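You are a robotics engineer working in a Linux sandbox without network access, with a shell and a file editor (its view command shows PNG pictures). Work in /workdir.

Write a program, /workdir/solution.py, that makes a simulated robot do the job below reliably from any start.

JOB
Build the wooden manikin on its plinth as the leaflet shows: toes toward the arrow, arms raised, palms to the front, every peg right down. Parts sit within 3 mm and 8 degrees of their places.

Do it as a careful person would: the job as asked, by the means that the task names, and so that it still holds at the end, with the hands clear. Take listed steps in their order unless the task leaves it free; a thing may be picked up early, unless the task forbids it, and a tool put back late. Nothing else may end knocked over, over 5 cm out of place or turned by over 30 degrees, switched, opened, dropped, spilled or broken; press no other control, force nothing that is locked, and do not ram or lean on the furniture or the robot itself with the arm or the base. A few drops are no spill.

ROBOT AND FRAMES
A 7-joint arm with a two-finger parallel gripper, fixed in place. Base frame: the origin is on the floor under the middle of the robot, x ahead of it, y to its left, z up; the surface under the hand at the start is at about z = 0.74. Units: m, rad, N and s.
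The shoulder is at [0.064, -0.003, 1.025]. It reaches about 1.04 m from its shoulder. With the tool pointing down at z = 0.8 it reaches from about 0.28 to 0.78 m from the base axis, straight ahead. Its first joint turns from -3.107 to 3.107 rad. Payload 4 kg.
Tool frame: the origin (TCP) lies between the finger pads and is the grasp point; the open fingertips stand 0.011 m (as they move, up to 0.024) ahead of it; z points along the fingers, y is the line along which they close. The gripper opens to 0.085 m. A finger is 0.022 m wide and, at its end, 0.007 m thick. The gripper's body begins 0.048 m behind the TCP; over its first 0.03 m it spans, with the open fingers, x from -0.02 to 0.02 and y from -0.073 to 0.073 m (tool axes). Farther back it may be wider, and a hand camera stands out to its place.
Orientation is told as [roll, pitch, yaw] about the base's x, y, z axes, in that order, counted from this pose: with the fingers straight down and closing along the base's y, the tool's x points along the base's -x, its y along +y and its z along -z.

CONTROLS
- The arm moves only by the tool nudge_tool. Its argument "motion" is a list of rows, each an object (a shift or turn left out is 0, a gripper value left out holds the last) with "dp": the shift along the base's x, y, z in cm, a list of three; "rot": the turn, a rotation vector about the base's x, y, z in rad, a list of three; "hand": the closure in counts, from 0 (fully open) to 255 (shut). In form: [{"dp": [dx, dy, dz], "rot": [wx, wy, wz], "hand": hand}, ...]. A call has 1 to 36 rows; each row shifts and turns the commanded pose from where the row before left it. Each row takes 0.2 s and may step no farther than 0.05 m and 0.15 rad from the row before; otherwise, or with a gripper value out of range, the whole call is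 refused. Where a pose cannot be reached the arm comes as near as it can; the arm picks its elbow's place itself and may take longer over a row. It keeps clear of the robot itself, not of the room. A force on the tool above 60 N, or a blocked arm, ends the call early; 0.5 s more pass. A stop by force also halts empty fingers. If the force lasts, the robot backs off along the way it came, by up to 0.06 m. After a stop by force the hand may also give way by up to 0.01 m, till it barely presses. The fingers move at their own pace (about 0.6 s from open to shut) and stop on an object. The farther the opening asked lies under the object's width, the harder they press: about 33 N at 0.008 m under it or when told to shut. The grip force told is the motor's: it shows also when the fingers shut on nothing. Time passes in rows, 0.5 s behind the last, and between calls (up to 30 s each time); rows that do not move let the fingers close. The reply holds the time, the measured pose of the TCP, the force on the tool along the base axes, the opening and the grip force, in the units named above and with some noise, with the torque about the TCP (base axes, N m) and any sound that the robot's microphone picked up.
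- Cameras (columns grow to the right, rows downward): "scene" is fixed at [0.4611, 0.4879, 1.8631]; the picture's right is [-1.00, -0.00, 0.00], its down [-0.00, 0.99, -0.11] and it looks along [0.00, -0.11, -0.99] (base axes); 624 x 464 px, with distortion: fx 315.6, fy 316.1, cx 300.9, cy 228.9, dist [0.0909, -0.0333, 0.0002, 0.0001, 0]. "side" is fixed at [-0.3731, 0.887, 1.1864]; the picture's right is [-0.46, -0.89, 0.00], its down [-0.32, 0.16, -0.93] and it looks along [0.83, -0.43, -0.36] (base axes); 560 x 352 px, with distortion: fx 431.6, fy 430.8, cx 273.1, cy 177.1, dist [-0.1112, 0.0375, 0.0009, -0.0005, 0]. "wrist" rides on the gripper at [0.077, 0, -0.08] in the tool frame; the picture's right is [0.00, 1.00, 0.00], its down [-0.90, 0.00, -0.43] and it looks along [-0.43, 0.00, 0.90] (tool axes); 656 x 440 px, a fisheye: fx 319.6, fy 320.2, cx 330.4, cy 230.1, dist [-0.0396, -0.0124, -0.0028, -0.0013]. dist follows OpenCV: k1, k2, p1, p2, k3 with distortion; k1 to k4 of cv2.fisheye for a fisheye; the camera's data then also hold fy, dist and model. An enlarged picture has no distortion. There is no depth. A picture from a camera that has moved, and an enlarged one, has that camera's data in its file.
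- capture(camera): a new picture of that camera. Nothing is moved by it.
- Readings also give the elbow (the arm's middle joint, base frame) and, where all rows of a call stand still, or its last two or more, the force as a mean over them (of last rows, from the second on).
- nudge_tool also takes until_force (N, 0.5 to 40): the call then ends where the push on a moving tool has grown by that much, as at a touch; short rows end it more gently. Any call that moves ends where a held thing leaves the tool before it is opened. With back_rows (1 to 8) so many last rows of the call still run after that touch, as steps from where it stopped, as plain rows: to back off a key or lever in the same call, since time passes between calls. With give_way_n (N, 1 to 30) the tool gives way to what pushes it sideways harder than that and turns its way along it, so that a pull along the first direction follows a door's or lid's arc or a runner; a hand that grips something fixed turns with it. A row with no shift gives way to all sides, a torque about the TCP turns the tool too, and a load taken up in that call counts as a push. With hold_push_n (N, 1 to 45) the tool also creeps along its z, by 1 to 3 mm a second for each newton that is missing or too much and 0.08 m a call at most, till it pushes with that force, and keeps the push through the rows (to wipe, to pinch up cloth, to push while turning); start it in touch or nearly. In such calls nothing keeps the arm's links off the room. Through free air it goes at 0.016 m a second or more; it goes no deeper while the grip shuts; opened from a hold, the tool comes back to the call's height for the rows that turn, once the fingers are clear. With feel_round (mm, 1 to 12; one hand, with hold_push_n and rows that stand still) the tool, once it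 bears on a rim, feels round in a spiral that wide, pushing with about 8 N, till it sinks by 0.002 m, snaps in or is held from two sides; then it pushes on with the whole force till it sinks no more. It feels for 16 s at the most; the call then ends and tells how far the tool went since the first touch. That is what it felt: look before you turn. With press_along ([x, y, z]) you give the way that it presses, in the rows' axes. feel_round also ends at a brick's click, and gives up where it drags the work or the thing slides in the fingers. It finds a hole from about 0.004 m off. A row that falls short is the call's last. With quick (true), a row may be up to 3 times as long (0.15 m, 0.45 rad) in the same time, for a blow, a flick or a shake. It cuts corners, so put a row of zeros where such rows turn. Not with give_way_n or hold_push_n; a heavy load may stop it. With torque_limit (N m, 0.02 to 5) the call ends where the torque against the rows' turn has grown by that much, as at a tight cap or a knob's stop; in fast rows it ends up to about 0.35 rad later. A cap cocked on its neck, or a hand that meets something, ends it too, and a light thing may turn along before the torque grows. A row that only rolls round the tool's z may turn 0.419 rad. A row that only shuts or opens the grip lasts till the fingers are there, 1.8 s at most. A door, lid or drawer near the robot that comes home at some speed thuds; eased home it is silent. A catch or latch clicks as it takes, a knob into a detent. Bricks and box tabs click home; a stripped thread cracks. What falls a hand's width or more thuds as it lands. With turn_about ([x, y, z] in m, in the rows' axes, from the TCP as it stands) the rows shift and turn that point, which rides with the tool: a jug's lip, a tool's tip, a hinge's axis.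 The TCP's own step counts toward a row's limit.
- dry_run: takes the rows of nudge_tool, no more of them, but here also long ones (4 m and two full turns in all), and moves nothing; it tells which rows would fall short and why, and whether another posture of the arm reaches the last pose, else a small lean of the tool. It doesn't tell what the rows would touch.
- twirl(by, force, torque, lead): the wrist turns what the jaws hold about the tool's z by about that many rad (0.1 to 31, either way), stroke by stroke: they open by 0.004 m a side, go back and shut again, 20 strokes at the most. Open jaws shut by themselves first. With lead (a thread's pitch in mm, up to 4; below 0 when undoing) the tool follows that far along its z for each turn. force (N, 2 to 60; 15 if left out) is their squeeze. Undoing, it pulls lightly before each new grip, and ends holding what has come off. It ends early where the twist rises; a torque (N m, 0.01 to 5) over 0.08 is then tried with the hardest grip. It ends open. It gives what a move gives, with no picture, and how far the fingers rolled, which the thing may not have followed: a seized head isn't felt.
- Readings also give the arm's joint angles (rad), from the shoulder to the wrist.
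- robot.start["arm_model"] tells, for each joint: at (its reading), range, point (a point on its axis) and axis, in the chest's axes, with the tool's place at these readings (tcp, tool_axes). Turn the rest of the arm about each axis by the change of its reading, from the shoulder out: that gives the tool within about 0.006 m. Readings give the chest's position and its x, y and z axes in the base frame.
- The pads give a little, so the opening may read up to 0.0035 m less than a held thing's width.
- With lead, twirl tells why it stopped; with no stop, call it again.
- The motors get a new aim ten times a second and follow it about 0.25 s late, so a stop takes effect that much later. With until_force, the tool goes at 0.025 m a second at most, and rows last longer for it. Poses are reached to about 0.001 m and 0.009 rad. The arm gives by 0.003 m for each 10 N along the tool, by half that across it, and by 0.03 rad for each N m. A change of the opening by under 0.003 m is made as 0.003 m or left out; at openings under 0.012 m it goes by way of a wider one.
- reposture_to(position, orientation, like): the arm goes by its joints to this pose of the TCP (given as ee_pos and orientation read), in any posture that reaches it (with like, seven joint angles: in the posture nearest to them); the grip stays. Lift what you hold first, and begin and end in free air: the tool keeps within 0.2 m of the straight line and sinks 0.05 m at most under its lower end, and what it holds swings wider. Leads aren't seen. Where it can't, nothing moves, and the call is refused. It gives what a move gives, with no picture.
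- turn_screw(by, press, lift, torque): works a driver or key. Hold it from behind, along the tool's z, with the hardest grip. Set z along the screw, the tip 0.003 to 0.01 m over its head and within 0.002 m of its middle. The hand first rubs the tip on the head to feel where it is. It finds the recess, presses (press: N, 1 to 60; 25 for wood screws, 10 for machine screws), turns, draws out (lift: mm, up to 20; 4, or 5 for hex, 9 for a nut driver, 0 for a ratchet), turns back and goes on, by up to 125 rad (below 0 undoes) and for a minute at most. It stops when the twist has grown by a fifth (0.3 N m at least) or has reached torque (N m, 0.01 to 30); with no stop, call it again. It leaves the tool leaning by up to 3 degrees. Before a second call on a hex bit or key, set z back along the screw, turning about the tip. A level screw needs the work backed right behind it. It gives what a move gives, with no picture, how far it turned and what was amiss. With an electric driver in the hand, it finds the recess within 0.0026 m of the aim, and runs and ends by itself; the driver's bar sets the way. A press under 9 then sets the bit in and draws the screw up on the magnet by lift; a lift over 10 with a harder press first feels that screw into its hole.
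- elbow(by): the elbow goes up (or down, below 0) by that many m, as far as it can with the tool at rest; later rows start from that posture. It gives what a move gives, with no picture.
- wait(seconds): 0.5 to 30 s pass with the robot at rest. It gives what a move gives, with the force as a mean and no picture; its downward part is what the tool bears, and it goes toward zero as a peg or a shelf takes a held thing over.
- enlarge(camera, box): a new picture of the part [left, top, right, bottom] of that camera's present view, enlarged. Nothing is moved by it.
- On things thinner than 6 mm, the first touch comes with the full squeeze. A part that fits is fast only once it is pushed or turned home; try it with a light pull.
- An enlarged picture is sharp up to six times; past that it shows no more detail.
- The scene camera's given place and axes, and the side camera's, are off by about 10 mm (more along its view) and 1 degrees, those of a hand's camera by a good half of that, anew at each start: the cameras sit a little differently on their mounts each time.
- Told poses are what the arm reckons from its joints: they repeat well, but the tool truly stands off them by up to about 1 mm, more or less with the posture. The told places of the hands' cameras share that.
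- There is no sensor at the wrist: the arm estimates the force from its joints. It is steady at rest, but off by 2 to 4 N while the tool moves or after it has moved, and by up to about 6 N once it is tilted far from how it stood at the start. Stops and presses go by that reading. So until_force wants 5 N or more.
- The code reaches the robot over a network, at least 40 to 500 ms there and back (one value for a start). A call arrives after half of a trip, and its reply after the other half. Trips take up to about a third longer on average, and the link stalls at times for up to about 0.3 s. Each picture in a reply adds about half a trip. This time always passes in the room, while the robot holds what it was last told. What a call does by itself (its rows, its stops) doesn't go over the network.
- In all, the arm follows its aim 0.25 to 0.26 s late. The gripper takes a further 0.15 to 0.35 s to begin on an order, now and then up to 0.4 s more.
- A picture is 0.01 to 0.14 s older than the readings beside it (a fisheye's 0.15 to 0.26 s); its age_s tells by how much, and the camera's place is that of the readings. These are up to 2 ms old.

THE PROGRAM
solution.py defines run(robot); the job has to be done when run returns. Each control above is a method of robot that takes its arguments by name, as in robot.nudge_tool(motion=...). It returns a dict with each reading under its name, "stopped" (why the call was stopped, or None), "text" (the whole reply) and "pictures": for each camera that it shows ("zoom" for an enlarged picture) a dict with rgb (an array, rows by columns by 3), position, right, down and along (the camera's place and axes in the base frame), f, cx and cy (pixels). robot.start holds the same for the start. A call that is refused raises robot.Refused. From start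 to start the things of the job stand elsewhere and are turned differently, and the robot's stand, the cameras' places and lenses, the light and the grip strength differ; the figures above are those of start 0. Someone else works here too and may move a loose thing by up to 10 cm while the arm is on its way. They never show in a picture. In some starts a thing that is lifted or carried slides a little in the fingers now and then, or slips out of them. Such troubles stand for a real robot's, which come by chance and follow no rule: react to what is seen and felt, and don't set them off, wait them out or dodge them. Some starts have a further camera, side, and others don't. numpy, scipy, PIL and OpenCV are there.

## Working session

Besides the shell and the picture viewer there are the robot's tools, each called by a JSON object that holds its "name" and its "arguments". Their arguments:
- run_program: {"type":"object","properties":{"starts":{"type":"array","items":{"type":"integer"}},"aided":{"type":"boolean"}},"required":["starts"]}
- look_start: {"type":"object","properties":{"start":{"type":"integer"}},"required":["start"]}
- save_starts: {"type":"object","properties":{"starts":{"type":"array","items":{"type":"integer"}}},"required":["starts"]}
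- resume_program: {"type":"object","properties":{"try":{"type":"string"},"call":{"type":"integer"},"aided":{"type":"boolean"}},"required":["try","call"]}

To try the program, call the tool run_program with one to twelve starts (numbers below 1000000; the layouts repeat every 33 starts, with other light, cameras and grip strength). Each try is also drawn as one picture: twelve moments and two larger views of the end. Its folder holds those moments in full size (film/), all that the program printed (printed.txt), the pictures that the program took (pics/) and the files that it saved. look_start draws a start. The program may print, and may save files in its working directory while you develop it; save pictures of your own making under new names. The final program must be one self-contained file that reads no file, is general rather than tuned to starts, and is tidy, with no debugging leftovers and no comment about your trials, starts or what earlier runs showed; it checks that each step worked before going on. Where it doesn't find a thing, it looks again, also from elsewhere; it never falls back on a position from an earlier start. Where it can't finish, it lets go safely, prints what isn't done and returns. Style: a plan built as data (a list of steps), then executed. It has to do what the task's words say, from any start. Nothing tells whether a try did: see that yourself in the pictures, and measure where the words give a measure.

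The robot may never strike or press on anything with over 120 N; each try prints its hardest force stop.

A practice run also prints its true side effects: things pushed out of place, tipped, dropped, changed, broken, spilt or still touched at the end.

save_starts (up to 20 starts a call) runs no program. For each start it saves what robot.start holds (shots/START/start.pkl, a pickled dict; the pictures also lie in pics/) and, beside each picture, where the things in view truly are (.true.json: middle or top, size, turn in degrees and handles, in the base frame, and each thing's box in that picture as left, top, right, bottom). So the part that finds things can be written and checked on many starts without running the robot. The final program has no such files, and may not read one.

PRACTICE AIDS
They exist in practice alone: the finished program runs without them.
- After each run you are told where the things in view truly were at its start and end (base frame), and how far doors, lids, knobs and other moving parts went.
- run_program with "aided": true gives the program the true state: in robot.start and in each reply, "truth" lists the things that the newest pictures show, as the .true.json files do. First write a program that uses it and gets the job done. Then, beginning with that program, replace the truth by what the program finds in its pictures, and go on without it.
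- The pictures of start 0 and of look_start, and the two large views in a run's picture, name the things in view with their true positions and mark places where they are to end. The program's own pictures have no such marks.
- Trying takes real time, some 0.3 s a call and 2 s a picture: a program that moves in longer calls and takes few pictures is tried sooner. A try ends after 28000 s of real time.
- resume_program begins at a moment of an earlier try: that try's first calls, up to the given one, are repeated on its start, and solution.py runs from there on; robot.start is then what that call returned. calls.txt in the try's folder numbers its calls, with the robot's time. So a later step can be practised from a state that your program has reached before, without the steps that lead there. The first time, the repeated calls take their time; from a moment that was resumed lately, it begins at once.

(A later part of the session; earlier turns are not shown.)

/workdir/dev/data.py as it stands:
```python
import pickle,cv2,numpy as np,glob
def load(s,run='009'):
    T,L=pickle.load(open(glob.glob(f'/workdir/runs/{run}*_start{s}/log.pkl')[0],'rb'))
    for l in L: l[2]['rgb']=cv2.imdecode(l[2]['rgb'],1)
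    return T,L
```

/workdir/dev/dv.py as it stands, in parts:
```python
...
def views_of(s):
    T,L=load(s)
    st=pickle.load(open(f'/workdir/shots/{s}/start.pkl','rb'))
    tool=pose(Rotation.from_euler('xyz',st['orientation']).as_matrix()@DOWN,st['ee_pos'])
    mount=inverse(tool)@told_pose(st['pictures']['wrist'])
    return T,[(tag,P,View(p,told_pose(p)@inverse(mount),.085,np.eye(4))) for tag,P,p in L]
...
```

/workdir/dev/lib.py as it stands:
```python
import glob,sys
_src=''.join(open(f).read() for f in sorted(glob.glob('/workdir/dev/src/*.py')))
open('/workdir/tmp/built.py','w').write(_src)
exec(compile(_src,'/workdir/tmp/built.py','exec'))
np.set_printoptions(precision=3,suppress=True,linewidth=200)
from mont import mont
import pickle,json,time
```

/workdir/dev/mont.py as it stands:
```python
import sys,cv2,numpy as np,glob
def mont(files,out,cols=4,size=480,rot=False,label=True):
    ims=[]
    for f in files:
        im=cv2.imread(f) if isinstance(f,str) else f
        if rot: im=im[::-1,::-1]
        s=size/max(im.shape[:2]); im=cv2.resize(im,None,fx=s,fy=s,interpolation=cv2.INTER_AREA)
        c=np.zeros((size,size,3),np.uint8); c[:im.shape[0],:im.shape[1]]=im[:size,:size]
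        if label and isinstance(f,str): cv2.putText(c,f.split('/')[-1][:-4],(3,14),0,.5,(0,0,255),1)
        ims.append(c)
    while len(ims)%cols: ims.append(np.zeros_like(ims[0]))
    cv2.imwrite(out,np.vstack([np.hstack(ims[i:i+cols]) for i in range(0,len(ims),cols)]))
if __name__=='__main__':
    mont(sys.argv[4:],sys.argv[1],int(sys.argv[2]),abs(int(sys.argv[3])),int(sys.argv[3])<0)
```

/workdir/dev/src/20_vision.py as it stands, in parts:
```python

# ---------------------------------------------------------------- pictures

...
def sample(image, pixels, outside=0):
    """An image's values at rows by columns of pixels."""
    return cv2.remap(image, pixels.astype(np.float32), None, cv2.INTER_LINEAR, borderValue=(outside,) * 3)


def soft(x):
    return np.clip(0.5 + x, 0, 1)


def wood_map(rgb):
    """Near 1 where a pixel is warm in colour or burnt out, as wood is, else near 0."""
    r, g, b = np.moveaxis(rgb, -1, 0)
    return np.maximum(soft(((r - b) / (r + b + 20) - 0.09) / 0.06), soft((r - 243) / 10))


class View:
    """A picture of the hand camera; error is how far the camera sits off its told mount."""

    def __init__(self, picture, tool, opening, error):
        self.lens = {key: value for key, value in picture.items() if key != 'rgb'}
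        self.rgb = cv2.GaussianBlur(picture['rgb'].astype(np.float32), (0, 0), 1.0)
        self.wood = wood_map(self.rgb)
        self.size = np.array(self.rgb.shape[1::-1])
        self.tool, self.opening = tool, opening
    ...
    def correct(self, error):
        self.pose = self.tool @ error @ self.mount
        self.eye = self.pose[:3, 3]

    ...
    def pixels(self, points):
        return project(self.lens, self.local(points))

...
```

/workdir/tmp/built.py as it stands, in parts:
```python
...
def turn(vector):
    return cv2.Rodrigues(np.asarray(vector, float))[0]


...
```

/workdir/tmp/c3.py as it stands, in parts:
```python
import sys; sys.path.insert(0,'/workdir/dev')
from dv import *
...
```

View /workdir/tmp/a.png

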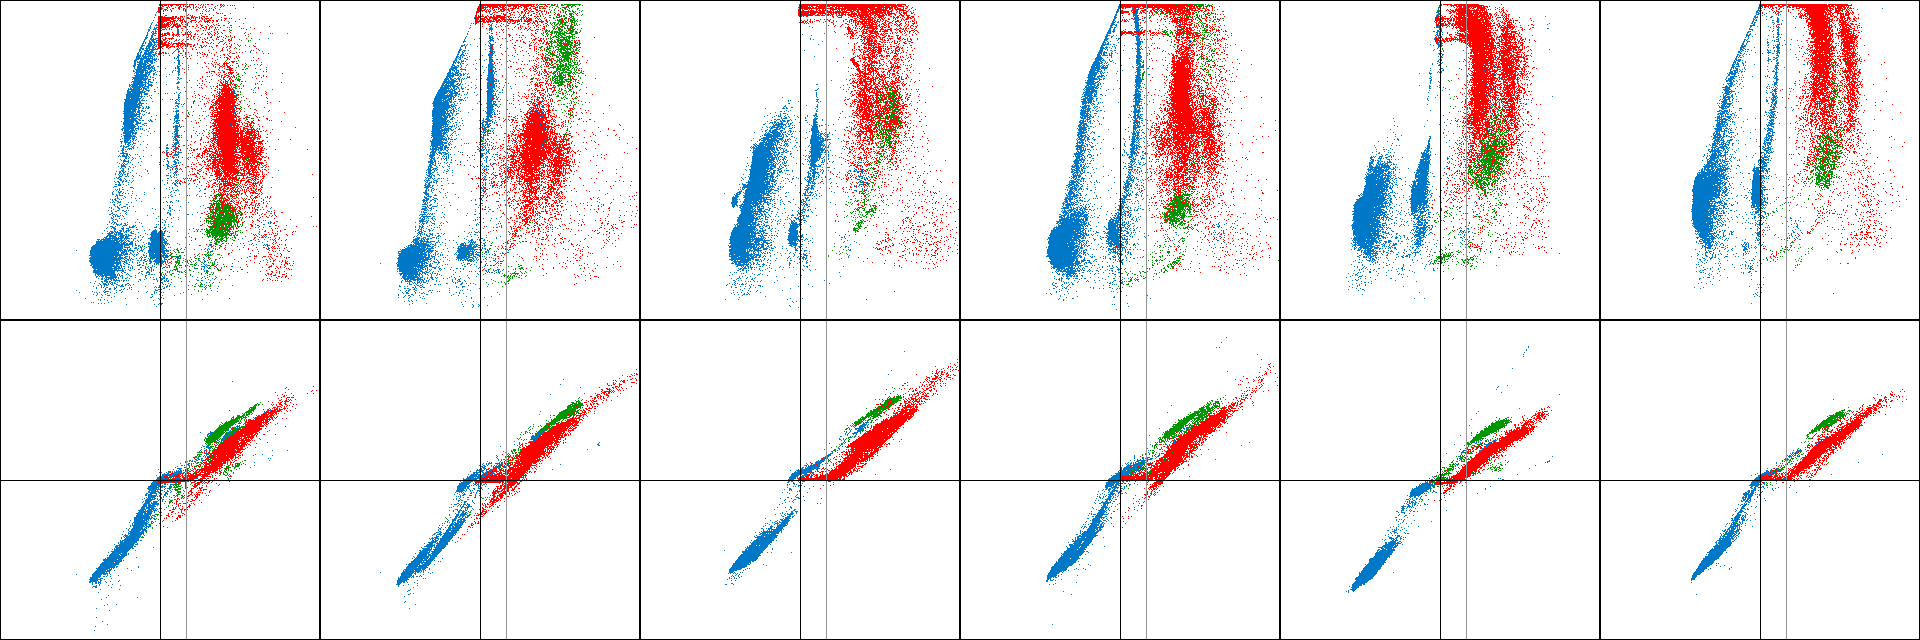

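```bash
cd /workdir/dev; python - <<'E'
s=open('src/20_vision.py').read()
i=s.index('def wood_map'); j=s.index('class View')
s=s[:i]+'''def warmth(rgb):
    return (rgb[..., 0] - rgb[..., 2]) / (rgb[..., 0] + rgb[..., 2] + 20)


def wood_map(rgb):
    """Near 1 where a pixel is warm in colour or burnt out, as wood is, else near 0."""
    white = max(np.percentile(rgb[::3, ::3, 1], 99.9), 215)
    return np.maximum(soft((warmth(rgb) - 0.11) / 0.05), soft((rgb[..., 0] - white + 9) / 8))


def table_map(rgb):
    """Near 1 where a pixel has the table's blue-green, else near 0."""
    return soft(((rgb[..., 1] - rgb[..., 0]) / (rgb[..., 1] + rgb[..., 0] + 20) - 0.06 + 0.05 * soft((rgb[..., 1] - 210) / 30)) / 0.02)


'''+s[j:]
open('src/20_vision.py','w').write(s)
E
cat > /workdir/tmp/w.py <<'E'
import sys; sys.path.insert(0,'/workdir/dev')
from dv import *
ims=[]
for s in range(36):
    st=pickle.load(open(f'/workdir/shots/{s}/start.pkl','rb')); rgb=st['pictures']['wrist']['rgb']
    f=cv2.GaussianBlur(rgb.astype(np.float32),(0,0),.7); w=wood_map(f); t=table_map(f)
    im=np.dstack([t*150,f.mean(2)*.4,w*255]).astype(np.uint8)[:300,60:600]
    cv2.putText(im,str(s),(5,25),0,.9,(255,255,255),2); ims.append(cv2.resize(im,None,fx=.72,fy=.72,interpolation=cv2.INTER_AREA))
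cv2.imwrite('/workdir/tmp/a.png',np.vstack([np.hstack(ims[i:i+5]) for i in range(0,35,5)]))
E
python /workdir/tmp/w.py
```

```text
(no output)
```

View /workdir/tmp/a.png

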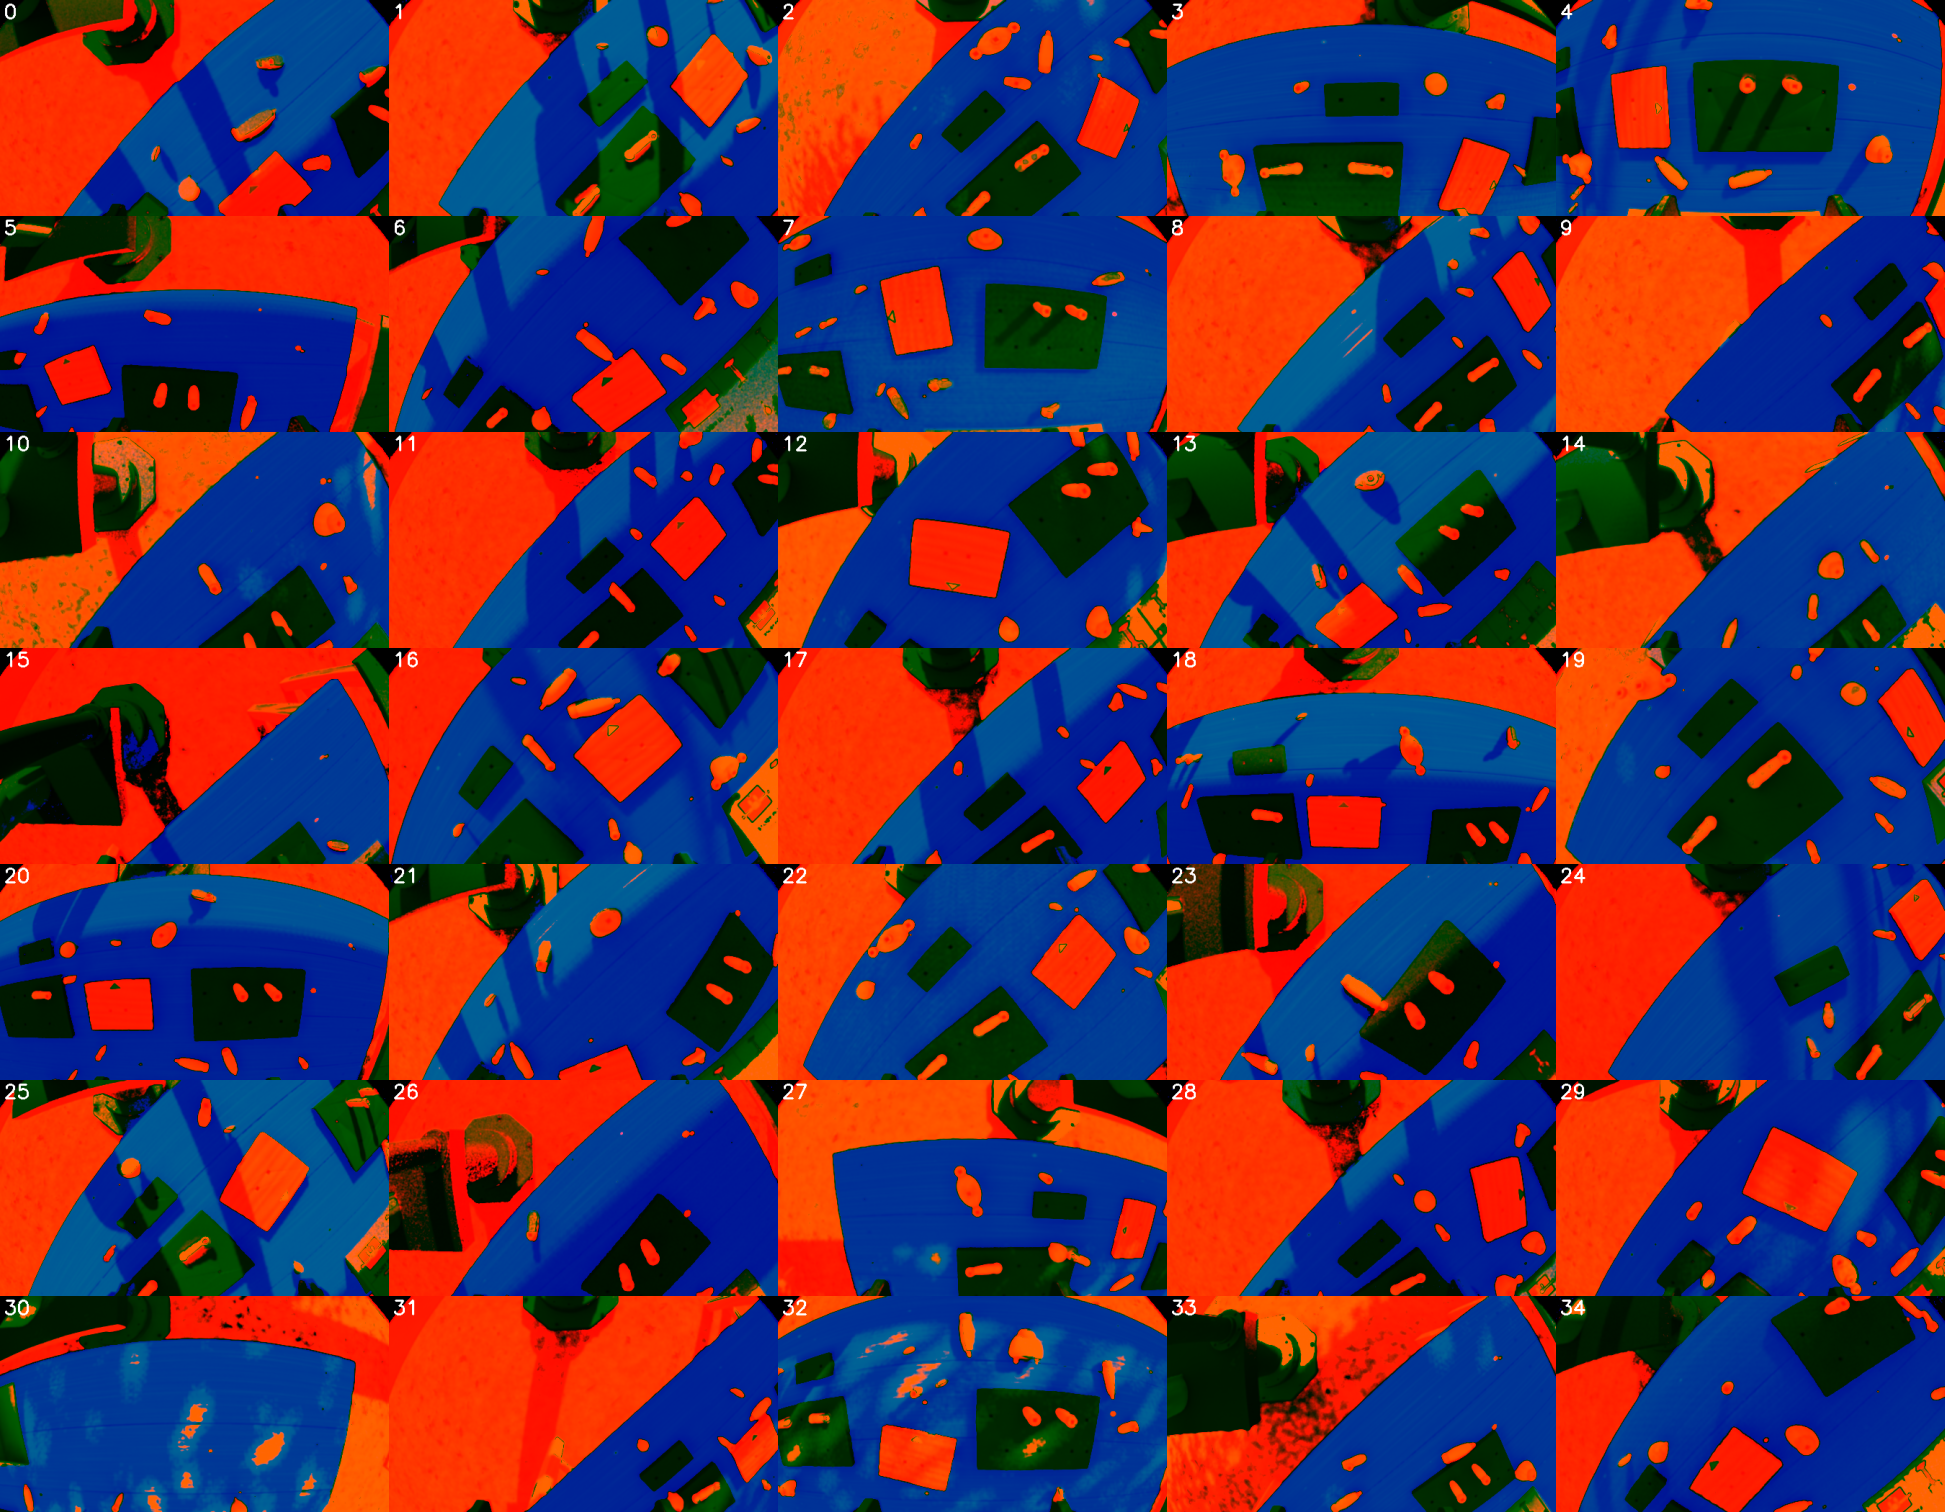

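```bash
cd /workdir/dev; python - <<'E'
s=open('src/20_vision.py').read()
i=s.index('def wood_map'); j=s.index('class View')
s=s[:i]+'''def wood_map(rgb):
    """1 where a pixel is warm in colour, as wood is, 0 where it isn't, and between where it is burnt out."""
    red, green, blue = np.moveaxis(rgb, -1, 0)
    white = max(np.percentile(green[::3, ::3], 99.9), 225)
    burnt = soft((red - 0.88 * white) / 12) * soft((red - green + 7) / 6)
    return np.maximum(soft((warmth(rgb) - 0.11) / 0.05), burnt * np.clip(0.62 + (green - blue) / 40, 0.62, 1))


def table_map(rgb):
    """1 where a pixel has the table's blue-green, else 0."""
    red, green = rgb[..., 0], rgb[..., 1]
    return soft(((green - red) / (green + red + 20) - 0.075 + 0.06 * soft((green - 200) / 60)) / 0.02)


'''+s[j:]
open('src/20_vision.py','w').write(s)
E
cat > /workdir/tmp/o.py <<'E'
import sys; sys.path.insert(0,'/workdir/dev')
from dv import *
gt=pickle.load(open('/workdir/tmp/gt.pkl','rb')); ims=[]
for s in (0,1,4,14):
    T,V=views_of(s); E=gt[s][0]; sv=[v for tag,P,v in V if tag=='survey']
    a=0 if s==4 else np.pi/4
    u,w=np.meshgrid(np.arange(1.1,.2,-.002),np.arange(.6,-.6,-.002),indexing='ij')
    row=[]
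    for z,k in ((.74,2),(.74,3),(.74,4)):
        P=np.dstack([u,w,np.full_like(u,z)])@turn(Z*a).T; v=sv[k]; v.correct(E)
        im=sample(v.rgb,v.pixels(P))[...,::-1].astype(np.uint8).copy()
        im[::50]//=2; im[:,::50]//=2
        row.append(im)
    ims.append(np.hstack(row)); print([v.eye@turn(Z*a) for v in sv[2:]])
cv2.imwrite('/workdir/tmp/a.png',np.vstack(ims[:3]))
E
python /workdir/tmp/o.py; cd /workdir/dev; python mont.py /workdir/tmp/b.png 3 560 $(ls ../shots/{0,4,7,18,20,27}/pics/000_side.png 2>/dev/null)
```

```text
[array([ 0.491, -0.04 ,  1.179]), array([0.446, 0.148, 1.18 ]), array([0.328, 0.303, 1.179])]
[array([ 0.488, -0.084,  1.163]), array([0.464, 0.108, 1.164]), array([0.36 , 0.272, 1.163])]
[array([ 0.5  , -0.053,  1.182]), array([0.481, 0.138, 1.182]), array([0.386, 0.303, 1.182])]
[array([ 0.485, -0.092,  1.178]), array([0.465, 0.099, 1.178]), array([0.364, 0.265, 1.178])]
```

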